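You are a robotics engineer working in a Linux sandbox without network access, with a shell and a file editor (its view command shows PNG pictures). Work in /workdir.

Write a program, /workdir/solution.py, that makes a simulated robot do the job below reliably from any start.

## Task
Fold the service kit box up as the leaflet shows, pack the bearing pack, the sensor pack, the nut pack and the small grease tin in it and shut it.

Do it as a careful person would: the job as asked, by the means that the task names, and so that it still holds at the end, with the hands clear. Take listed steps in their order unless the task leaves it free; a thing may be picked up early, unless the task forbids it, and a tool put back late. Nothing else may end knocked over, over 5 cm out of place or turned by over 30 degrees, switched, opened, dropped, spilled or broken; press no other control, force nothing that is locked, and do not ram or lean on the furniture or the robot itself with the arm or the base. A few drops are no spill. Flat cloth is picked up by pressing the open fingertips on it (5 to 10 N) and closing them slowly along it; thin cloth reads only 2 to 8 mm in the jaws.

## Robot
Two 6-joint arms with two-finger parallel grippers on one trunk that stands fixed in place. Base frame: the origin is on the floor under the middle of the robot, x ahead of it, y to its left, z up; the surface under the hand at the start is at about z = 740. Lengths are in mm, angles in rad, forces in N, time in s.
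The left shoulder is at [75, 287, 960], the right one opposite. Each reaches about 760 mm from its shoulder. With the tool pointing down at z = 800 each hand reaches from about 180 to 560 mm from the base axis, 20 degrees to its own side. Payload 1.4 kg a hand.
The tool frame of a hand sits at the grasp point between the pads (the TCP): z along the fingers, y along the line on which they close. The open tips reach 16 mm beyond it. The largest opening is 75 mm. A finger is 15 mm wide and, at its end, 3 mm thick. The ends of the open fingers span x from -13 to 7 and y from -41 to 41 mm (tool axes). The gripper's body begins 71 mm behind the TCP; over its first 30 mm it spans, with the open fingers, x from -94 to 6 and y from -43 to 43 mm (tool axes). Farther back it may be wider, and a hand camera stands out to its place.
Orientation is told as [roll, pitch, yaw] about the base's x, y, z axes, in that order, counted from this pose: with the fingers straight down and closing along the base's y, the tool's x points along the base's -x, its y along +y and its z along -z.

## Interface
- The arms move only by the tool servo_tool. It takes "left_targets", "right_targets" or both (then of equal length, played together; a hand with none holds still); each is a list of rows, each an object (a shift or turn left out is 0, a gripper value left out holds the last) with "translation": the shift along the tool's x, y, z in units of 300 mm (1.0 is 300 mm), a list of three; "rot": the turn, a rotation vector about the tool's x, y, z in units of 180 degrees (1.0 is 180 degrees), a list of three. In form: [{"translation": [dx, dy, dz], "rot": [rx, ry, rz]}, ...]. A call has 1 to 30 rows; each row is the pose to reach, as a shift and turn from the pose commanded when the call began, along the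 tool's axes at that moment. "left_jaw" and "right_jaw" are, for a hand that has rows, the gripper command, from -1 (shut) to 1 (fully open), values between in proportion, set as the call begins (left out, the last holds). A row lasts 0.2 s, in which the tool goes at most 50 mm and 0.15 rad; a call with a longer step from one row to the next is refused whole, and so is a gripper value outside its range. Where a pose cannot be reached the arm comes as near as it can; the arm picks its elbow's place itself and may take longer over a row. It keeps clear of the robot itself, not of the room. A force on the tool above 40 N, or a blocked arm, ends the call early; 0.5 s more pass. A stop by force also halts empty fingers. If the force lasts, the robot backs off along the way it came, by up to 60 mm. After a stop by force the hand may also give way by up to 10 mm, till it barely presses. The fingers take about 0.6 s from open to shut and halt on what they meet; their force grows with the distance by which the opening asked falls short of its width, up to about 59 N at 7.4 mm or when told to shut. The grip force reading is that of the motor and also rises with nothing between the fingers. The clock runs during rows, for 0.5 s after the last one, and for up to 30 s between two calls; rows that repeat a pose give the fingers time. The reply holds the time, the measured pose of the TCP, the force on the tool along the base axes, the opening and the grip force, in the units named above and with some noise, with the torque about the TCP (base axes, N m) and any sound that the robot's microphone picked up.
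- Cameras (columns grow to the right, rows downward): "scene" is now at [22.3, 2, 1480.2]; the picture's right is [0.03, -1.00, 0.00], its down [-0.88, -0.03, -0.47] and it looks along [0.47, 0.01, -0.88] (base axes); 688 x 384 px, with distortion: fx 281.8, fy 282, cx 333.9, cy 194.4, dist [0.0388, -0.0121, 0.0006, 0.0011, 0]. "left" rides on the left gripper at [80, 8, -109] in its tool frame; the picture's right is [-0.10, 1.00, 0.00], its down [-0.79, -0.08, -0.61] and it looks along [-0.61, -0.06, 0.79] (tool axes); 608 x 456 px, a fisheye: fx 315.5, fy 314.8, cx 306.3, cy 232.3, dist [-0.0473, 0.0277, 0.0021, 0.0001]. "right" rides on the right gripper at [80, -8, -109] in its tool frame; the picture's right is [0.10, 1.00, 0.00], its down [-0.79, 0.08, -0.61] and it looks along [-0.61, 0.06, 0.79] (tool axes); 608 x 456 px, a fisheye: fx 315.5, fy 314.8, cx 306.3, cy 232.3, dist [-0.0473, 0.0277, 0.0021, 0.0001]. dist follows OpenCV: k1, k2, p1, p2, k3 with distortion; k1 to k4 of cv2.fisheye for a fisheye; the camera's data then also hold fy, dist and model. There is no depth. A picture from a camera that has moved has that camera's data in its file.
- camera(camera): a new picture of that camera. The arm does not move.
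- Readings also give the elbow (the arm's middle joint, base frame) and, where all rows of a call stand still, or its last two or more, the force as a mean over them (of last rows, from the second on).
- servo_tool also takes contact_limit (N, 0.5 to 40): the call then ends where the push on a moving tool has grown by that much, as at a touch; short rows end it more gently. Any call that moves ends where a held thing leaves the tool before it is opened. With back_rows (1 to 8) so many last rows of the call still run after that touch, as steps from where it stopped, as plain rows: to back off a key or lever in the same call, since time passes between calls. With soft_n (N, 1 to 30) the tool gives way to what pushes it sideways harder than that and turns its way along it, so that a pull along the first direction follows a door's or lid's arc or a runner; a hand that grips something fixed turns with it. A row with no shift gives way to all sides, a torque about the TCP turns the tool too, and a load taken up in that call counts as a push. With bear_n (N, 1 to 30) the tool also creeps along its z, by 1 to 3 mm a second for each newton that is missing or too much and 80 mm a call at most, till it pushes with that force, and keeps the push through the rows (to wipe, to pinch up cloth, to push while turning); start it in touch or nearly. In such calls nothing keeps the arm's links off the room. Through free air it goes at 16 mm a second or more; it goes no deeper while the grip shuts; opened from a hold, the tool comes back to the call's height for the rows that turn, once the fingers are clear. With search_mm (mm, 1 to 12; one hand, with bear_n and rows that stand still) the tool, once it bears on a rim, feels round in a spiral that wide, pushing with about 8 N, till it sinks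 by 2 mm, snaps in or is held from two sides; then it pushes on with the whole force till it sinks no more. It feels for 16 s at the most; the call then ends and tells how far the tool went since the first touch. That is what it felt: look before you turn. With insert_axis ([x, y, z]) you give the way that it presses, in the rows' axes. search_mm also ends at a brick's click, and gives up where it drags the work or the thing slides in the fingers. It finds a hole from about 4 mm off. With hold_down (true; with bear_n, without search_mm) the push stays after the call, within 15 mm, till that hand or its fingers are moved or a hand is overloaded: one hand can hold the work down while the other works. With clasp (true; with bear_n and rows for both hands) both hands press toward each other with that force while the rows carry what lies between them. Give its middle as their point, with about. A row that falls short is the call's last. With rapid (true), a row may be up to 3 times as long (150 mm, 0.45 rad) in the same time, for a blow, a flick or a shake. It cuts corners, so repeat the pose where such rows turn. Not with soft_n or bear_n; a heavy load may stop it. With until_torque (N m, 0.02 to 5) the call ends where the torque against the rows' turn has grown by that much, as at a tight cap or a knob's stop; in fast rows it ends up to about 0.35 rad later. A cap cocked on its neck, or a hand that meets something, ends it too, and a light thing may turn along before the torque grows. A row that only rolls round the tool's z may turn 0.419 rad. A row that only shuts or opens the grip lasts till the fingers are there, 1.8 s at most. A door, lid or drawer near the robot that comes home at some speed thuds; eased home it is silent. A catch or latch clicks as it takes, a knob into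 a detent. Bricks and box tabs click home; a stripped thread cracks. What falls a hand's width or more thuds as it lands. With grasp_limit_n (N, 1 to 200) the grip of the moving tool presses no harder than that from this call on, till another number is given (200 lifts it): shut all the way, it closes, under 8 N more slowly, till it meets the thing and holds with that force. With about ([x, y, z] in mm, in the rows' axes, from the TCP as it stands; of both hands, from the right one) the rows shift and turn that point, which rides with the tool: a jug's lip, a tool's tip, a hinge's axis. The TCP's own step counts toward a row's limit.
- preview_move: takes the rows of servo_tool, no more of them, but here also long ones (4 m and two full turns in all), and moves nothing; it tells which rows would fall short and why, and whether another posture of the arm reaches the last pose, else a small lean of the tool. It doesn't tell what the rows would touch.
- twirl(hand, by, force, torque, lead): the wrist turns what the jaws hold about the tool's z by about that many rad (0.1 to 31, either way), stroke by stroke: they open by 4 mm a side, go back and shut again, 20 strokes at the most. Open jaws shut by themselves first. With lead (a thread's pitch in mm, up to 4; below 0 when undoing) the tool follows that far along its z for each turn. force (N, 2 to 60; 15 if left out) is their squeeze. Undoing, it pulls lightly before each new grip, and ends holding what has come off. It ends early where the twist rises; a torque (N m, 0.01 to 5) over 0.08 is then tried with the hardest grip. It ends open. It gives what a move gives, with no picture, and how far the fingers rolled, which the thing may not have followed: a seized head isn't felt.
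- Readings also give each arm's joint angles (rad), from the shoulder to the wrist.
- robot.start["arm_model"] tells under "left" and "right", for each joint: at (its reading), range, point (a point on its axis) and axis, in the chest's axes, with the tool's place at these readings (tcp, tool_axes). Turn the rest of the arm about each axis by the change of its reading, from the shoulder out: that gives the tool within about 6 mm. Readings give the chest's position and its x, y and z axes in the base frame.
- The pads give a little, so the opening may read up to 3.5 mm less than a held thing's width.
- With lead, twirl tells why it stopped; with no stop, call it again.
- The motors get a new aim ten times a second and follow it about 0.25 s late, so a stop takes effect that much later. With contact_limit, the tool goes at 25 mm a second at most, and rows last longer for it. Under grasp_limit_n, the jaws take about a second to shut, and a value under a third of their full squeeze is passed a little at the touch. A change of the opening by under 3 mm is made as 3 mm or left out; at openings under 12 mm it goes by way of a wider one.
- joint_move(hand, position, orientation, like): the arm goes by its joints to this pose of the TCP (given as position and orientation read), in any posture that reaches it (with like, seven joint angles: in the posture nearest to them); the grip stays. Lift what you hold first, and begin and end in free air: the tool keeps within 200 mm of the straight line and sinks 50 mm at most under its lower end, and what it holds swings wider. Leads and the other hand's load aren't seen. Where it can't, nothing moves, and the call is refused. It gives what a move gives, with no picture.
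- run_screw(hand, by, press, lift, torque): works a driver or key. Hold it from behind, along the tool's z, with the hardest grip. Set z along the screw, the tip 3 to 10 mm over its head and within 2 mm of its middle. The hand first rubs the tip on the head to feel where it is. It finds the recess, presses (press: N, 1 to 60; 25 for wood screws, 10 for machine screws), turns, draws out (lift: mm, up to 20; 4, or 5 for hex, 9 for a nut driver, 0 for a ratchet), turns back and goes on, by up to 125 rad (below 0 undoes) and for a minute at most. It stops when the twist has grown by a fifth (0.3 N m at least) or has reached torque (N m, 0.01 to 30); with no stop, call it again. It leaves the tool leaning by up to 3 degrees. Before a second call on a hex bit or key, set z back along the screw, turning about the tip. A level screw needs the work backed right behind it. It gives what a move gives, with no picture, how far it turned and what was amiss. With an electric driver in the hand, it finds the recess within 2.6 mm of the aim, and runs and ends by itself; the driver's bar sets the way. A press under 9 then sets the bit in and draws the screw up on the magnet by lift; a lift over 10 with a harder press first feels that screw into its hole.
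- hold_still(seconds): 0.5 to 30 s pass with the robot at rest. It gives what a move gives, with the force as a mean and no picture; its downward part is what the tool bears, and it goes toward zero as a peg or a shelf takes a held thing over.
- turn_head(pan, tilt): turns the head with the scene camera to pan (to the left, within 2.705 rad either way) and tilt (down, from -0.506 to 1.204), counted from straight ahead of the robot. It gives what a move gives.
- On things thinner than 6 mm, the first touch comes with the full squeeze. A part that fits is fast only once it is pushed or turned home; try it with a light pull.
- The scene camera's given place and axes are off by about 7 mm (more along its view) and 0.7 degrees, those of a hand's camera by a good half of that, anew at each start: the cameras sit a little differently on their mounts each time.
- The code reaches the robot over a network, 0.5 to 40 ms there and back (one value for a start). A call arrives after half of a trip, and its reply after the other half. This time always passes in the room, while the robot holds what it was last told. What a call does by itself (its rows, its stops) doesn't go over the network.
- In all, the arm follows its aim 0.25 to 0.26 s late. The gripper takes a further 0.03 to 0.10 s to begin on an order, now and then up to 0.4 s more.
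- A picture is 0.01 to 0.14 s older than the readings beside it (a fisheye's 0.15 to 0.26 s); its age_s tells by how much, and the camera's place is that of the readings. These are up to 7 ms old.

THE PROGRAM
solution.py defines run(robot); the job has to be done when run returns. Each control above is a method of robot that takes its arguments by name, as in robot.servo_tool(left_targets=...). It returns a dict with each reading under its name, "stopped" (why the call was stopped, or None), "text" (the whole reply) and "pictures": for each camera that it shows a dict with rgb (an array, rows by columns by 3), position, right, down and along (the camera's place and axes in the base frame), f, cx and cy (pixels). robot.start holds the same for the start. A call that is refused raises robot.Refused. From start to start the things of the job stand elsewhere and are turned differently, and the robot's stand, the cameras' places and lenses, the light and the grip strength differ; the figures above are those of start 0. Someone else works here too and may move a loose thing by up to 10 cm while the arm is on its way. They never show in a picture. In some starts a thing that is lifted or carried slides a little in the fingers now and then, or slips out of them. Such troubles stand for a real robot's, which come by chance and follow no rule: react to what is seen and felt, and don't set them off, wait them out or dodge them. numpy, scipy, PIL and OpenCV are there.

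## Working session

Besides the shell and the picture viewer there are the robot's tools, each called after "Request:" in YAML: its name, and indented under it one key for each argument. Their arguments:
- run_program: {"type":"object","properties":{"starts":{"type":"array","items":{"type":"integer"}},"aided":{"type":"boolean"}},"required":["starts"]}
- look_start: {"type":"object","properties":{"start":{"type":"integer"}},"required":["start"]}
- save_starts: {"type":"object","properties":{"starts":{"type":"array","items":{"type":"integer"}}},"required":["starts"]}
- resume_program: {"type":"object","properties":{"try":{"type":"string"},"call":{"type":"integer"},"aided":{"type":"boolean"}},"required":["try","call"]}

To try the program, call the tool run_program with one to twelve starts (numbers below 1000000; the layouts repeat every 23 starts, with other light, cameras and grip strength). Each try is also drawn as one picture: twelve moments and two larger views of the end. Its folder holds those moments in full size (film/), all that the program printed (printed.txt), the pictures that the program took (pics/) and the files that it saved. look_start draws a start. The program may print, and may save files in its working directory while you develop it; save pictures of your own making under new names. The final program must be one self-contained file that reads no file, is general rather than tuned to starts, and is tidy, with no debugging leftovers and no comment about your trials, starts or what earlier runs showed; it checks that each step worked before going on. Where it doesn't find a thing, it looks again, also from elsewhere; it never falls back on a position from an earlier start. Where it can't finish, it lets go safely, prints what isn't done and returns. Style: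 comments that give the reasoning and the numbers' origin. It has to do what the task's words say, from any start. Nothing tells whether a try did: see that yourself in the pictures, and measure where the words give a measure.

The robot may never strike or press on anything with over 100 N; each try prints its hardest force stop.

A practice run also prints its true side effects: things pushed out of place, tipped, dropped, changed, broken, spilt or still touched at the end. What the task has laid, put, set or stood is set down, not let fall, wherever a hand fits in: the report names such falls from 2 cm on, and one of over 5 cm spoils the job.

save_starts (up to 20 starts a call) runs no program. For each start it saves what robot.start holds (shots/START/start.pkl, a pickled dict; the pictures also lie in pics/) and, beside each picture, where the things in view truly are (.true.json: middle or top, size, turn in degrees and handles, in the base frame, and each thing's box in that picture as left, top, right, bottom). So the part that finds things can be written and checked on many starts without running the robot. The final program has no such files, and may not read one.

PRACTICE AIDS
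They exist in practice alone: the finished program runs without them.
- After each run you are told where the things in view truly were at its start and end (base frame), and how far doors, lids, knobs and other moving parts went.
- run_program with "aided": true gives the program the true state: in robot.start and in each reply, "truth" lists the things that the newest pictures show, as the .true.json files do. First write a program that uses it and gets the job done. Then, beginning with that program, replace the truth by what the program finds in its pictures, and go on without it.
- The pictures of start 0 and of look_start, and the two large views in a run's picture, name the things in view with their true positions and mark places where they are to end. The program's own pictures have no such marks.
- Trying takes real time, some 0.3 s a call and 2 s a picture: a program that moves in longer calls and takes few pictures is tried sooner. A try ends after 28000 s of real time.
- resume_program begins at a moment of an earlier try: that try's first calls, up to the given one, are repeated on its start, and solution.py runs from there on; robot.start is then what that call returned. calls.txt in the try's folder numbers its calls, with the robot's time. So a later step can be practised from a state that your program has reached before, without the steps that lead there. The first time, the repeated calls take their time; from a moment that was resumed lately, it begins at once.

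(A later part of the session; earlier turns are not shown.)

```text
truly, at the start (base frame, mm): service kit box middle [366.0, 372.0, 741.0], turned 33.0 degrees; bearing pack middle [405.0, -175.0, 749.0], turned 107.0 degrees; service kit box inside top [365.0, 374.0, 743.0], turned 33.0 degrees; sensor pack middle [287.0, -4.0, 749.0], turned 92.0 degrees; nut pack middle [381.0, 75.0, 749.0], turned 109.0 degrees; small grease tin middle [296.0, -136.0, 749.0], turned 21.0 degrees; service kit box back wall middle [309.0, 458.0, 741.0], turned to -0.0 degrees (shut 90.0, open 0.0); service kit box left side middle [268.0, 308.0, 741.0], turned to 0.0 degrees (shut 90.0, open 0.0); service kit box front wall middle [422.0, 287.0, 741.0], turned to -0.0 degrees (shut 90.0, open 0.0); service kit box right side middle [463.0, 437.0, 741.0], turned to -0.0 degrees (shut 90.0, open 0.0); service kit box left back ear middle [212.0, 393.0, 741.0], turned to 0.0 degrees (shut 90.0, open 0.0); service kit box wall top middle [438.0, 263.0, 741.0], turned to -0.0 degrees (shut 90.0, open 0.0); service kit box left front ear middle [325.0, 222.0, 741.0], turned to -0.0 degrees (shut 90.0, open 0.0); service kit box right back ear middle [407.0, 522.0, 741.0], turned to 0.0 degrees (shut 90.0, open 0.0); service kit box inner wall middle [454.0, 239.0, 741.0], turned to -0.0 degrees (shut 90.0, open 0.0); service kit box right front ear middle [520.0, 351.0, 741.0], turned to -0.0 degrees (shut 90.0, open 0.0)
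truly, at the end (base frame, mm): service kit box middle [366.0, 372.0, 741.0], turned 33.0 degrees; bearing pack middle [405.0, -175.0, 749.0], turned 107.0 degrees; service kit box inside top [365.0, 374.0, 743.0], turned 33.0 degrees; sensor pack middle [287.0, -4.0, 749.0], turned 92.0 degrees; nut pack middle [381.0, 75.0, 749.0], turned 109.0 degrees; small grease tin middle [296.0, -136.0, 749.0], turned 21.0 degrees; service kit box back wall middle [309.0, 458.0, 741.0], turned to -0.0 degrees (shut 90.0, open 0.0); service kit box lid middle [256.0, 539.0, 741.0], turned to -0.0 degrees (shut 90.0, open 0.0); service kit box right back ear middle [407.0, 522.0, 741.0], turned to 0.0 degrees (shut 90.0, open 0.0); service kit box left back ear middle [212.0, 393.0, 741.0], turned to 0.0 degrees (shut 90.0, open 0.0); service kit box right lid wing middle [343.0, 600.0, 741.0], turned to 0.0 degrees (shut 90.0, open 0.0); service kit box left lid wing middle [165.0, 482.0, 741.0], turned to 0.0 degrees (shut 90.0, open 0.0); service kit box right side middle [463.0, 437.0, 741.0], turned to -0.0 degrees (shut 90.0, open 0.0); service kit box left side middle [268.0, 308.0, 741.0], turned to 0.0 degrees (shut 90.0, open 0.0); service kit box lid flap middle [205.0, 616.0, 741.0], turned to 0.0 degrees (shut 90.0, open 0.0); service kit box front wall middle [422.0, 287.0, 741.0], turned to -0.0 degrees (shut 90.0, open 0.0)
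truly, parts that move: service kit box back wall turns from 90 (shut) to 0 (open) degrees: -0 at the start, -0 to -0 on the way, -0 at the end; service kit box left side turns from 90 (shut) to 0 (open) degrees: 0 at the start, 0 to 0 on the way, 0 at the end; service kit box front wall turns from 90 (shut) to 0 (open) degrees: -0 at the start, -0 to -0 on the way, -0 at the end; service kit box right side turns from 90 (shut) to 0 (open) degrees: -0 at the start, -0 to -0 on the way, -0 at the end; service kit box left back ear turns from 90 (shut) to 0 (open) degrees: 0 at the start, 0 to 0 on the way, 0 at the end; service kit box wall top turns from 90 (shut) to 0 (open) degrees: -0 at the start, -0 to -0 on the way, -0 at the end; service kit box left front ear turns from 90 (shut) to 0 (open) degrees: -0 at the start, -0 to -0 on the way, -0 at the end; service kit box right back ear turns from 90 (shut) to 0 (open) degrees: 0 at the start, 0 to 0 on the way, 0 at the end
survey True [356.5 368.9 112.7] [366. 372.  33.]
  #2 l 10s 144/147 d[-4.6  7.8  4.9] e[-5 -3 -1]
  #3 l 15s 111/125 d[-1.5 -1.   1.1] e[-4 -3 -1]
  #4 r 25s 123/127 d[-6.4  1.7  9.1] e[-2 -2 -1]
  #5 r 27s 119/124 d[-0.3  0.9  0.5] e[-2 -2 -1]
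  #6 s 32s 131/135 e[-1 -2 -0]
[('bea', 11), ('sen', 9), ('nut', 10), ('sma', 11)]

start 18: the program ran to its end; ended at 40 s after 17 calls; force stops 0; side effects: none; picture: runs/062_start18/film.png
truly, at the start (base frame, mm): service kit box middle [402.0, 145.0, 741.0], turned -36.0 degrees; bearing pack middle [445.0, -81.0, 749.0], turned 31.0 degrees; service kit box inside top [403.0, 147.0, 743.0], turned -36.0 degrees; sensor pack middle [310.0, -74.0, 749.0], turned -89.0 degrees; nut pack middle [347.0, -147.0, 749.0], turned -134.0 degrees; small grease tin middle [538.0, -173.0, 749.0], turned 74.0 degrees; service kit box left side middle [307.0, 214.0, 741.0], turned to 0.0 degrees (shut 90.0, open 0.0); service kit box front wall middle [343.0, 62.0, 741.0], turned to -0.0 degrees (shut 90.0, open 0.0); service kit box left front ear middle [247.0, 130.0, 741.0], turned to -0.0 degrees (shut 90.0, open 0.0); service kit box back wall middle [462.0, 228.0, 741.0], turned to -0.0 degrees (shut 90.0, open 0.0); service kit box wall top middle [326.0, 39.0, 741.0], turned to -0.0 degrees (shut 90.0, open 0.0); service kit box left back ear middle [366.0, 296.0, 741.0], turned to 0.0 degrees (shut 90.0, open 0.0); service kit box inner wall middle [309.0, 16.0, 741.0], turned to -0.0 degrees (shut 90.0, open 0.0); service kit box right side middle [497.0, 77.0, 741.0], turned to 0.0 degrees (shut 90.0, open 0.0); service kit box right front ear middle [438.0, -6.0, 741.0], turned to -0.0 degrees (shut 90.0, open 0.0); service kit box right back ear middle [556.0, 160.0, 741.0], turned to 0.0 degrees (shut 90.0, open 0.0)
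truly, at the end (base frame, mm): service kit box middle [402.0, 145.0, 741.0], turned -36.0 degrees; bearing pack middle [445.0, -81.0, 749.0], turned 31.0 degrees; service kit box inside top [403.0, 147.0, 743.0], turned -36.0 degrees; sensor pack middle [310.0, -74.0, 749.0], turned -89.0 degrees; nut pack middle [347.0, -147.0, 749.0], turned -134.0 degrees; small grease tin middle [538.0, -173.0, 749.0], turned 74.0 degrees; service kit box left lid wing middle [433.0, 372.0, 741.0], turned to 0.0 degrees (shut 90.0, open 0.0); service kit box left back ear middle [366.0, 296.0, 741.0], turned to 0.0 degrees (shut 90.0, open 0.0); service kit box left side middle [307.0, 214.0, 741.0], turned to 0.0 degrees (shut 90.0, open 0.0); service kit box lid middle [518.0, 307.0, 741.0], turned to 0.0 degrees (shut 90.0, open 0.0); service kit box lid flap middle [572.0, 383.0, 741.0], turned to 0.0 degrees (shut 90.0, open 0.0); service kit box back wall middle [462.0, 228.0, 741.0], turned to -0.0 degrees (shut 90.0, open 0.0); service kit box left front ear middle [247.0, 130.0, 741.0], turned to -0.0 degrees (shut 90.0, open 0.0)
truly, parts that move: service kit box left side turns from 90 (shut) to 0 (open) degrees: 0 at the start, 0 to 0 on the way, 0 at the end; service kit box front wall turns from 90 (shut) to 0 (open) degrees: -0 at the start, -0 to -0 on the way, -0 at the end; service kit box left front ear turns from 90 (shut) to 0 (open) degrees: -0 at the start, -0 to -0 on the way, -0 at the end; service kit box back wall turns from 90 (shut) to 0 (open) degrees: -0 at the start, -0 to -0 on the way, -0 at the end; service kit box wall top turns from 90 (shut) to 0 (open) degrees: -0 at the start, -0 to -0 on the way, -0 at the end; service kit box left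 back ear turns from 90 (shut) to 0 (open) degrees: 0 at the start, 0 to 0 on the way, 0 at the end; service kit box inner wall turns from 90 (shut) to 0 (open) degrees: -0 at the start, -0 to -0 on the way, -0 at the end; service kit box right side turns from 90 (shut) to 0 (open) degrees: 0 at the start, 0 to 0 on the way, 0 at the end
survey True [ 398.9  156.3 1134.2] [402. 145. -36.]
  #2 l 11s 128/131 d[-7.9  7.9  7.5] e[-0 7 1]
  #3 l 14s 144/152 d[-0.4 -0.3 -0.4] e[0 7 1]
  #4 r 23s 136/145 d[ 7.   1.4 -0.1] e[-2 4 1]
  #5 r 31s 151/161 d[ 3.   0.7 -0.8] e[-3 4 1]
  #6 s 40s 203/206 e[-3 4 1]
[('bea', 7), ('sen', 6), ('nut', 6), ('sma', 7)]

start 20: the program ran to its end; ended at 35 s after 15 calls; force stops 0; side effects: none; picture: runs/062_start20/film.png
truly, at the start (base frame, mm): service kit box middle [485.0, 268.0, 741.0], turned 32.0 degrees; bearing pack middle [404.0, -221.0, 749.0], turned 30.0 degrees; service kit box inside top [484.0, 269.0, 743.0], turned 32.0 degrees; sensor pack middle [617.0, -125.0, 749.0], turned 88.0 degrees; nut pack middle [374.0, 8.0, 749.0], turned 128.0 degrees; small grease tin middle [528.0, -126.0, 749.0], turned 60.0 degrees; service kit box left side middle [385.0, 206.0, 741.0], turned to 0.0 degrees (shut 90.0, open 0.0); service kit box left back ear middle [332.0, 293.0, 741.0], turned to 0.0 degrees (shut 90.0, open 0.0); service kit box left front ear middle [440.0, 119.0, 741.0], turned to -0.0 degrees (shut 90.0, open 0.0); service kit box back wall middle [431.0, 355.0, 741.0], turned to -0.0 degrees (shut 90.0, open 0.0); service kit box front wall middle [539.0, 181.0, 741.0], turned to -0.0 degrees (shut 90.0, open 0.0); service kit box left lid wing middle [288.0, 384.0, 741.0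], turned to 0.0 degrees (shut 90.0, open 0.0); service kit box wall top middle [554.0, 157.0, 741.0], turned to -0.0 degrees (shut 90.0, open 0.0); service kit box inner wall middle [569.0, 132.0, 741.0], turned to -0.0 degrees (shut 90.0, open 0.0); service kit box lid middle [380.0, 437.0, 741.0], turned to -0.0 degrees (shut 90.0, open 0.0); service kit box right side middle [584.0, 330.0, 741.0], turned to -0.0 degrees (shut 90.0, open 0.0)
truly, at the end (base frame, mm): service kit box middle [485.0, 268.0, 741.0], turned 32.0 degrees; bearing pack middle [404.0, -221.0, 749.0], turned 30.0 degrees; service kit box inside top [484.0, 269.0, 743.0], turned 32.0 degrees; sensor pack middle [617.0, -125.0, 749.0], turned 88.0 degrees; nut pack middle [374.0, 8.0, 749.0], turned 128.0 degrees; small grease tin middle [528.0, -126.0, 749.0], turned 60.0 degrees; service kit box lid flap middle [331.0, 516.0, 741.0], turned to 0.0 degrees (shut 90.0, open 0.0); service kit box left lid wing middle [288.0, 384.0, 741.0], turned to 0.0 degrees (shut 90.0, open 0.0); service kit box lid middle [380.0, 437.0, 741.0], turned to -0.0 degrees (shut 90.0, open 0.0); service kit box back wall middle [431.0, 355.0, 741.0], turned to -0.0 degrees (shut 90.0, open 0.0); service kit box left back ear middle [332.0, 293.0, 741.0], turned to 0.0 degrees (shut 90.0, open 0.0); service kit box right lid wing middle [469.0, 496.0, 741.0], turned to 0.0 degrees (shut 90.0, open 0.0); service kit box right back ear middle [531.0, 416.0, 741.0], turned to 0.0 degrees (shut 90.0, open 0.0); service kit box left side middle [385.0, 206.0, 741.0], turned to 0.0 degrees (shut 90.0, open 0.0); service kit box right side middle [584.0, 330.0, 741.0], turned to -0.0 degrees (shut 90.0, open 0.0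)
truly, parts that move: service kit box left side turns from 90 (shut) to 0 (open) degrees: 0 at the start, 0 to 0 on the way, 0 at the end; service kit box left back ear turns from 90 (shut) to 0 (open) degrees: 0 at the start, 0 to 0 on the way, 0 at the end; service kit box left front ear turns from 90 (shut) to 0 (open) degrees: -0 at the start, -0 to -0 on the way, -0 at the end; service kit box back wall turns from 90 (shut) to 0 (open) degrees: -0 at the start, -0 to -0 on the way, -0 at the end; service kit box front wall turns from 90 (shut) to 0 (open) degrees: -0 at the start, -0 to -0 on the way, -0 at the end; service kit box left lid wing turns from 90 (shut) to 0 (open) degrees: 0 at the start, 0 to 0 on the way, 0 at the end; service kit box wall top turns from 90 (shut) to 0 (open) degrees: -0 at the start, -0 to -0 on the way, -0 at the end; service kit box inner wall turns from 90 (shut) to 0 (open) degrees: -0 at the start, -0 to -0 on the way, -0 at the end
survey True [499.2 264.7 112.6] [485. 268.  32.]
  #2 l 10s 133/134 d[ 8.8 -8.   2.7] e[9 -2 1]
  #3 l 16s 112/127 d[ 2.2 -1.3  2.1] e[8 -1 0]
  #4 r 28s 115/116 d[ 5.4  4.9 21. ] e[10 0 1]
  #5 r 30s 139/144 d[0.4 2.6 0.5] e[9 -0 0]
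  #6 s 35s 204/210 e[10 0 0]
[('bea', 11), ('sen', 10), ('nut', 8), ('sma', 9)]

start 22: the program ran to its end; ended at 31 s after 15 calls; force stops 0; side effects: none; picture: runs/062_start22/film.png
truly, at the start (base frame, mm): service kit box middle [494.0, 104.0, 741.0], turned 33.0 degrees; bearing pack middle [453.0, -120.0, 749.0], turned 98.0 degrees; service kit box inside top [493.0, 105.0, 743.0], turned 33.0 degrees; sensor pack middle [399.0, -337.0, 749.0], turned 35.0 degrees; nut pack middle [404.0, -210.0, 749.0], turned 90.0 degrees; small grease tin middle [276.0, -286.0, 749.0], turned -128.0 degrees; service kit box left back ear middle [341.0, 126.0, 741.0], turned to 0.0 degrees (shut 90.0, open 0.0); service kit box left side middle [396.0, 40.0, 741.0], turned to 0.0 degrees (shut 90.0, open 0.0); service kit box left lid wing middle [295.0, 216.0, 741.0], turned to 0.0 degrees (shut 90.0, open 0.0); service kit box left front ear middle [452.0, -46.0, 741.0], turned to -0.0 degrees (shut 90.0, open 0.0); service kit box back wall middle [438.0, 190.0, 741.0], turned to -0.0 degrees (shut 90.0, open 0.0); service kit box lid middle [386.0, 271.0, 741.0], turned to 0.0 degrees (shut 90.0, open 0.0); service kit box front wall middle [550.0, 18.0, 741.0], turned to -0.0 degrees (shut 90.0, open 0.0); service kit box wall top middle [566.0, -6.0, 741.0], turned to -0.0 degrees (shut 90.0, open 0.0); service kit box lid flap middle [335.0, 349.0, 741.0], turned to 0.0 degrees (shut 90.0, open 0.0); service kit box inner wall middle [581.0, -30.0, 741.0], turned to -0.0 degrees (shut 90.0, open 0.0)
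truly, at the end (base frame, mm): service kit box middle [494.0, 104.0, 741.0], turned 33.0 degrees; bearing pack middle [453.0, -120.0, 749.0], turned 98.0 degrees; service kit box inside top [493.0, 105.0, 743.0], turned 33.0 degrees; sensor pack middle [399.0, -337.0, 749.0], turned 35.0 degrees; nut pack middle [404.0, -210.0, 749.0], turned 90.0 degrees; small grease tin middle [276.0, -286.0, 749.0], turned -128.0 degrees; service kit box lid flap middle [335.0, 349.0, 741.0], turned to 0.0 degrees (shut 90.0, open 0.0); service kit box lid middle [386.0, 271.0, 741.0], turned to 0.0 degrees (shut 90.0, open 0.0); service kit box right lid wing middle [473.0, 332.0, 741.0], turned to 0.0 degrees (shut 90.0, open 0.0); service kit box left lid wing middle [295.0, 216.0, 741.0], turned to 0.0 degrees (shut 90.0, open 0.0); service kit box back wall middle [438.0, 190.0, 741.0], turned to -0.0 degrees (shut 90.0, open 0.0); service kit box right back ear middle [537.0, 253.0, 741.0], turned to 0.0 degrees (shut 90.0, open 0.0); service kit box left back ear middle [341.0, 126.0, 741.0], turned to 0.0 degrees (shut 90.0, open 0.0)
truly, parts that move: service kit box left back ear turns from 90 (shut) to 0 (open) degrees: 0 at the start, 0 to 0 on the way, 0 at the end; service kit box left side turns from 90 (shut) to 0 (open) degrees: 0 at the start, 0 to 0 on the way, 0 at the end; service kit box left lid wing turns from 90 (shut) to 0 (open) degrees: 0 at the start, 0 to 0 on the way, 0 at the end; service kit box left front ear turns from 90 (shut) to 0 (open) degrees: -0 at the start, -0 to -0 on the way, -0 at the end; service kit box back wall turns from 90 (shut) to 0 (open) degrees: -0 at the start, -0 to -0 on the way, -0 at the end; service kit box lid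 turns from 90 (shut) to 0 (open) degrees: 0 at the start, 0 to 0 on the way, 0 at the end; service kit box front wall turns from 90 (shut) to 0 (open) degrees: -0 at the start, -0 to -0 on the way, -0 at the end; service kit box wall top turns from 90 (shut) to 0 (open) degrees: -0 at the start, -0 to -0 on the way, -0 at the end
survey True [495.7 102.2 114.9] [494. 104.  33.]
  #2 l 12s 145/147 d[5.5 1.2 7.1] e[0 -3 -0]
  #3 l 16s 181/190 d[ 2.  -2.8  2.8] e[-1 -3 -0]
  #4 r 24s 115/116 d[ 0.4  3.9 15.4] e[2 -1 0]
  #5 r 26s 116/120 d[-1.1  1.8  0.3] e[3 -1 0]
  #6 s 31s 206/209 e[3 -1 0]
[('bea', 1), ('sen', 2), ('nut', 0), ('sma', 2)]
```

```bash
cd /workdir; wc -l src/*.py dev/*.py; cat dev/mk.sh; cat src/a_geom.py src/b_box.py
```

```text
   272 src/a_geom.py
   115 src/b_box.py
   157 src/c_arms.py
   206 src/d_space.py
   110 src/e1_picture.py
   189 src/e2_belief.py
    96 src/e3_things.py
   153 src/e4_eyes.py
   399 src/f_fold.py
    21 dev/body.py
     1 dev/cal_s1.py
    17 dev/col.py
    24 dev/dry.py
    12 dev/exp.py
    39 dev/exp_cal.py
    10 dev/exp_shut.py
    55 dev/fit0.py
    32 dev/fit1.py
    25 dev/fit2.py
    12 dev/fit3.py
     7 dev/kfit.py
    69 dev/kin.py
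    23 dev/lay.py
    27 dev/m2.py
    58 dev/map.py
     4 dev/off.py
    58 dev/probe.py
    92 dev/rig.py
    79 dev/stub.py
     6 dev/t.py
    14 dev/t2.py
    17 dev/t3.py
    24 dev/t4.py
    45 dev/tips.py
    32 dev/util.py
    26 dev/v0.py
    10 dev/v1.py
    22 dev/v2.py
    20 dev/v3.py
    22 dev/v4.py
  2600 total
cd /workdir; cat src/[a-z]*.py dev/probe.py dev/exp.py > solution.py
import re

import cv2
import numpy as np
from scipy.spatial.transform import Rotation

HANDS = ("left", "right")
OTHER = {"left": "right", "right": "left"}
TABLE = 740.0                      # height of the table top, from the task
UP = np.array([0.0, 0.0, 1.0])


class Trouble(Exception):
    """A step cannot be done or did not work."""


# ---------------------------------------------------------------- frames
# Poses are 4 x 4 matrices; lengths are in mm, and angles in the job's steps are in degrees.

def unit(v):
    v = np.asarray(v, float)
    return v / np.linalg.norm(v)


def rotation(vector):
    return cv2.Rodrigues(np.asarray(vector, float))[0]


def rotvec(R):
    return Rotation.from_matrix(R).as_rotvec()


def rx(a):
    c, s = np.cos(a), np.sin(a)
    return np.array([[1, 0, 0], [0, c, -s], [0, s, c]])


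def ry(a):
    c, s = np.cos(a), np.sin(a)
    return np.array([[c, 0, s], [0, 1, 0], [-s, 0, c]])


def rz(a):
    c, s = np.cos(a), np.sin(a)
    return np.array([[c, -s, 0], [s, c, 0], [0, 0, 1]])


def sin(degrees):
    return np.sin(np.radians(degrees))


def cos(degrees):
    return np.cos(np.radians(degrees))


def frame(p=(0, 0, 0), R=None):
    T = np.eye(4)
    T[:3, 3] = p
    if R is not None:
        T[:3, :3] = R
    return T


def inverse(T):
    return frame(-T[:3, :3].T @ T[:3, 3], T[:3, :3].T)


def apply(T, points):
    return np.asarray(points, float) @ T[:3, :3].T + T[:3, 3]


def turn(T, vectors):
    return np.asarray(vectors, float) @ T[:3, :3].T


def separation(A, B):
    """Distance (mm) and angle (rad) between two poses."""
    trace = np.sum(A[:3, :3] * B[:3, :3])
    return np.linalg.norm(A[:3, 3] - B[:3, 3]), np.arccos(np.clip((trace - 1) / 2, -1, 1))


def blend(A, B, s, about=(0, 0, 0)):
    """The pose at the fraction s from A to B; the point `about` of the tool goes straight."""
    R = A[:3, :3] @ rotation(s * rotvec(A[:3, :3].T @ B[:3, :3]))
    return frame((1 - s) * apply(A, about) + s * apply(B, about) - R @ about, R)


def axes(z, x):
    """The rotation whose z is given and whose x is as near to the given one as can be."""
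    z = unit(z)
    x = unit(np.asarray(x, float) - z * np.dot(x, z))
    return np.stack([x, np.cross(z, x), z], 1)


def raised(T, height):
    return frame((0, 0, height)) @ T


def on_table(x, y, yaw):
    return frame((x, y, TABLE), rz(yaw))


# ---------------------------------------------------------------- the arms
# Link lengths and joint ranges are those of robot.start["arm_model"], without its locked third joint.

DOWN = np.diag([-1.0, 1.0, -1.0])
SIGN = {"left": -1.0, "right": 1.0}
Q_LOW = np.array([-2.583, -1.536, 0.5, -1.536, 0.035, -2.059])       # the elbow is kept from stretching
Q_HIGH = np.array([3.019, 2.059, 3.054, 1.536, 3.107, 2.059])
TOOL = np.array([[0.0, 0, 1], [0, 1, 0], [-1, 0, 0]])
TIP = 16.0                         # the fingertips reach this far beyond the TCP


def shoulder(hand):
    return np.array([60, -300 * SIGN[hand], 960.0])


def links(hand, q):
    s = SIGN[hand]
    T1 = frame(shoulder(hand), rz(s * q[0]))
    T2 = T1 @ frame((20, 0, 0), ry(q[1]))
    T3 = T2 @ frame((0, 0, 264), ry(q[2] - np.pi / 2))
    T4 = T3 @ frame((245, 0, 60), ry(q[3]))
    T5 = T4 @ frame((73.9, 0, 0), rz(-s * (q[4] - np.pi / 2)))
    T6 = T5 @ frame((0, 0, 0), rx(s * q[5]))
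    return T1, T2, T3, T4, T5, T6, T6 @ frame((166.4, 0, -44), TOOL)


def forward(hand, q):
    return links(hand, q)[-1]


def joint_room(q):
    return min((q - Q_LOW).min(), (Q_HIGH - q).min())


def solve(hand, T):
    """Joint angles for a tool pose, and the room left to the nearest limit (below 0: out of reach)."""
    s = SIGN[hand]
    R = T[:3, :3]
    w = T[:3, 3] - 166.4 * R[:, 2] - 44 * R[:, 0] - shoulder(hand)
    pan = np.arctan2(w[1], w[0])
    M = rz(-pan) @ R @ TOOL.T
    swing = np.arcsin(np.clip(M[1, 0], -1, 1))
    pitch = np.arctan2(-M[2, 0], M[0, 0])
    roll = np.arctan2(-M[1, 2], M[1, 1])
    r, z = np.hypot(w[0], w[1]) - 20 - 73.9 * np.cos(pitch), w[2] + 73.9 * np.sin(pitch)
    forearm, span = np.hypot(245, 60), np.hypot(r, z)
    bend = np.arccos(np.clip((span ** 2 - 264 ** 2 - forearm ** 2) / (2 * 264 * forearm), -1, 1))
    lift = np.arctan2(r, z) - np.arctan2(forearm * np.sin(bend), 264 + forearm * np.cos(bend))
    elbow = bend + np.arctan2(60, 245)
    wrist = (pitch - lift - elbow + 1.5 * np.pi) % (2 * np.pi) - np.pi
    q = np.array([s * pan, lift, elbow, wrist, np.pi / 2 - s * swing, s * roll])
    return q, joint_room(q) - max(span - 264 - forearm, 0) / 100


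def joint_axes(hand, L):
    s = SIGN[hand]
    return np.array([s * L[0][:3, 2], L[1][:3, 1], L[2][:3, 1], L[3][:3, 1], -s * L[4][:3, 2], s * L[5][:3, 0]])


def joint_torques(hand, q, force, point):
    """Torques (N m) with which the joints exert this force at a point of the tool."""
    L = links(hand, q)
    arms = apply(L[6], point) - np.array([T[:3, 3] for T in L[:6]])
    return np.cross(joint_axes(hand, L), arms) @ force / 1000


def gravity_torques(hand, q):
    """Rough torques of the arm's own weight; only their pattern matters, their scale is fitted."""
    L = links(hand, q)
    A = joint_axes(hand, L)
    torques, moment, total = np.zeros(6), np.zeros(3), 0.0
    for j, centre, mass in ((5, (70, 0, 0), 0.9), (4, (0, 0, 0), 0.0), (3, (40, 0, 0), 0.5),
                            (2, (120, 0, 50), 1.0), (1, (0, 0, 130), 1.2)):
        moment = moment + mass * apply(L[j], centre)
        total += mass
        lever = moment - total * L[j][:3, 3]
        torques[j] = 9.81e-3 * (A[j, 1] * lever[0] - A[j, 0] * lever[1])
    return torques


def nudge(x):
    """A small motion: mm, and turns as mm at a lever of 200 mm."""
    return frame(x[:3], rotation(np.asarray(x[3:6]) / 200))


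def bending(hand, q, errors):
    """What the joints truly add to the motors' angles: offsets, and sag under the arm's weight."""
    return (errors[:6] + gravity_torques(hand, q) * errors[6:12]) / 100


def misplacement(hand, errors):
    S = frame(shoulder(hand))
    return S @ nudge(errors[12:18]) @ inverse(S)


def true_pose(hand, q, errors):
    """Where the tool is when the motors read q."""
    return misplacement(hand, errors) @ forward(hand, q + bending(hand, q, errors)) @ nudge(errors[18:24])


def motor_angles(hand, pose, errors):
    """Motor angles that truly bring the tool to this pose, and the room to their limits."""
    bent, room = solve(hand, inverse(misplacement(hand, errors)) @ pose @ inverse(nudge(errors[18:24])))
    if room < -0.1:
        return bent, room
    q = bent - bending(hand, bent - bending(hand, bent, errors), errors)
    return q, min(room + 0.1, joint_room(q))


def read_pose(reply, hand):
    return frame(reply[hand + "_position"], Rotation.from_euler("xyz", reply[hand + "_orientation"]).as_matrix() @ DOWN)


# ---------------------------------------------------------------- the arms' bulk, as balls (x, y, z, radius)

def string(a, b, radius, count):
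    return [(*p, radius) for p in np.linspace(a, b, count)]


def finger_balls():
    """One finger with its pad at y = 0: a wedge, measured in the hand cameras' pictures."""
    balls = []
    for z, thick, back in ((14.5, 3, -6), (7, 4, -12), (0, 5.3, -18), (-8, 7, -23), (-16, 9, -29), (-28, 14.5, -37),
                           (-42, 20, -47), (-56, 25, -66)):
        r = thick / 2
        balls += string((6 - r, r, z), (back + r, r, z), r, 3 if z > 5 else 4)
    return np.array(balls)


FINGER = finger_balls()
WRIST = np.array(string((0, -12, 0), (0, 12, 0), 33, 2) + string((20, 0, 30), (74, 0, 58), 31, 3))
FOREARM = np.array(string((0, 0, 0), (50, 0, 55), 42, 3) + string((80, 0, 60), (235, 0, 60), 33, 7))
UPPER_ARM = np.array(string((0, 0, 40), (0, 0, 240), 42, 6))
_hand_balls = {}


def hand_balls(hand, opening):
    """Fingers first, then the gripper's body, its motor and the camera on its stalk."""
    key = hand, round(opening)
    if key not in _hand_balls:
        finger = FINGER + (0, key[1] / 2, 0, 0)
        half, y = max(50, key[1] / 2 + 28) - 12, -8 * SIGN[hand]
        rest = [b for x in (-82, -57, -31, -5) for b in string((x, -half, -76), (x, half, -76), 12.5, 6)]
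        rest += string((-44, 0, -105), (-44, 0, -180), 31, 4)
        rest += string((-10, y, -112), (65, y, -114), 10, 5) + [(88, y, -119, 24)]
        _hand_balls[key] = np.vstack([finger, finger * (1, -1, 1, 1), rest])
    return _hand_balls[key]


def place_balls(T, balls):
    return np.column_stack([apply(T, balls[:, :3]), balls[:, 3]])


def arm_balls(hand, q, opening, tool=None):
    L = links(hand, q)
    return np.vstack([place_balls(L[6] if tool is None else tool, hand_balls(hand, opening)),
                      place_balls(L[3], WRIST), place_balls(L[2], FOREARM), place_balls(L[1], UPPER_ARM)])


def ball_gap(A, B):
    a, b = A[:, :3], B[:, :3]
    squares = (a * a).sum(1)[:, None] + (b * b).sum(1) - 2 * a @ b.T
    return (np.sqrt(np.maximum(squares, 0)) - A[:, 3, None] - B[:, 3]).min()


def trunk_gap(balls):
    """Gap to the plate that the arms stand on: it ends at x = 168, between z = 873 and 893."""
    balls = balls[:-len(UPPER_ARM)]
    d = np.column_stack([balls[:, 0] - 168, abs(balls[:, 2] - 883) - 10])
    return (np.linalg.norm(np.maximum(d, 0), axis=1) + np.minimum(d.max(1), 0) - balls[:, 3]).min()


# ---------------------------------------------------------------- the box
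# The blank, measured in pictures of it. Its frame: origin under the middle of the floor, y toward the lid.
# Names end in + or - for the two halves. Each panel: parent, a point of its crease, the way it runs
# from the crease when flat, and its convex outline.

CARD = 3.0


def blank():
    def both(*half):
        return list(half) + [(-x, y) for x, y in half[::-1]]

    panels = {
        "floor": (None, (0, 0), (1, 0), both((91.5, -76.6), (91.5, 76.7))),
        "front": ("floor", (0, -76.6), (0, -1), both((92, -127.55), (92, -76.6))),
        "top": ("front", (0, -127.55), (0, -1), both((89, -134.4), (90, -127.55))),
        "inner": ("top", (0, -134.4), (0, -1), both((86.5, -182.7), (89, -134.4))),
        "back": ("floor", (0, 76.7), (0, 1), both((91, 76.7), (91, 127.4))),
        "lid": ("back", (0, 127.4), (0, 1), both((87, 127.4), (87, 270.4))),
        "flap": ("lid", (0, 270.4), (0, 1), both((82, 270.4), (70, 313.4))),
    }
    for end, s in (("+", 1), ("-", -1)):
        def half(*points):
            return [(s * x, y) for x, y in points[::s]]

        panels["side" + end] = ("floor", (s * 91.5, 0), (s, 0),
                                half((91.5, -73.2), (142.9, -73.2), (142.9, 73.2), (91.5, 73.2)))
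        panels["front ear" + end] = ("side" + end, (s * 117, -73.2), (0, -1),
                                     half((93.5, -131.8), (131.5, -131.8), (141, -112), (141, -73.2), (93.5, -73.2)))
        panels["back ear" + end] = ("side" + end, (s * 117, 73.2), (0, 1),
                                    half((93.5, 73.2), (141, 73.2), (141, 112), (131.5, 131.8), (93.5, 131.8)))
        panels["wing" + end] = ("lid", (s * 87, 199), (s, 0),
                                half((87, 134), (100.5, 139.5), (114, 153), (123, 168), (129.6, 182), (129.6, 248),
                                     (87, 264.3)))
    return panels


class Panel:
    def __init__(self, parent, point, way, outline):
        self.parent = parent
        # The crease's frame: x along the flat panel, z toward the inside of the box; folding turns x toward z.
        self.crease = frame((*point, CARD / 2), axes(UP, (*way, 0)))
        self.outline = np.array(outline, float)
        sides = np.roll(self.outline, -1, 0) - self.outline
        self.normals = sides[:, ::-1] * (1, -1) / np.linalg.norm(sides, axis=1)[:, None]
        self.offsets = (self.normals * self.outline).sum(1)
        self.length = ((self.outline - point) @ way).max()


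PANELS = {name: Panel(*data) for name, data in blank().items()}
CREASES = [name for name in PANELS if name != "floor"]
NORMALS = np.array([np.resize(panel.normals, (7, 2)).T for panel in PANELS.values()])
OFFSETS = np.array([np.resize(panel.offsets, (1, 7)) for panel in PANELS.values()])
# Each panel as a solid: the planes (a, b, c, d) of its rims and faces; inside it, ax + by + cz + d is below 0.
PLANES = np.array([np.vstack([np.column_stack([normals.T, np.zeros(7), -offsets[0]]), (0, 0, -1, 0), (0, 0, 1, -CARD)]).T
                   for normals, offsets in zip(NORMALS, OFFSETS)])


def among(names):
    return np.array([name in names for name in PANELS])


def with_children(name):
    return [name] + [other for child in CREASES if PANELS[child].parent == name for other in with_children(child)]


def panel_frames(base, angles):
    """For each panel, the motion that takes its points in the flat blank to their place."""
    frames = {"floor": base}
    for name in CREASES:
        panel = PANELS[name]
        fold = frame(R=ry(-np.radians(angles[name])))
        frames[name] = frames[panel.parent] @ panel.crease @ fold @ inverse(panel.crease)
    return frames


class Shape:
    """The box in one pose and state of folding."""

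    def __init__(self, base, angles):
        self.base, self.angles = base, dict(angles)
        self.frames = panel_frames(base, angles)
        self.backward = np.array([inverse(self.frames[name]) for name in PANELS])

    def but(self, angles=(), base=None):
        return Shape(self.base if base is None else base, {**self.angles, **dict(angles)})

    def crease(self, name, along=0.0):
        panel = PANELS[name]
        return self.frames[panel.parent] @ panel.crease @ frame((0, along, 0))

    def corners(self, name):
        outline = PANELS[name].outline
        return apply(self.frames[name], np.column_stack([outline, np.full(len(outline), CARD / 2)]))

    def lies_flat(self, name):
        return self.corners(name)[:, 2].max() < TABLE + 8

    def gaps(self, balls):
        """From each panel (rows, in the order of PANELS) to each ball (columns)."""
        p = balls[:, :3] @ self.backward[:, :3, :3].transpose(0, 2, 1) + self.backward[:, None, :3, 3]
        beside = np.maximum((p[..., :2] @ NORMALS - OFFSETS).max(2), 0)
        return np.hypot(beside, p[..., 2] - CARD / 2) - balls[:, 3] - CARD / 2

    def hits(self, origin, rays, names=PANELS):
        """How far each ray (columns) goes till it meets each of these panels (rows); infinite where it misses."""
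        chosen = among(names)
        back, planes = self.backward[chosen], PLANES[chosen]
        room = -(back @ np.append(origin, 1))[:, None] @ planes
        rate = rays.astype(np.float32) @ (back[:, :3, :3].transpose(0, 2, 1) @ planes[:, :3]).astype(np.float32)
        way = room.astype(np.float32) / (rate + 1e-12)
        enter, leave = np.where(rate < 0, way, 0).max(2), np.where(rate < 0, np.inf, way).min(2)
        return np.where(enter < leave, enter, np.inf)
```

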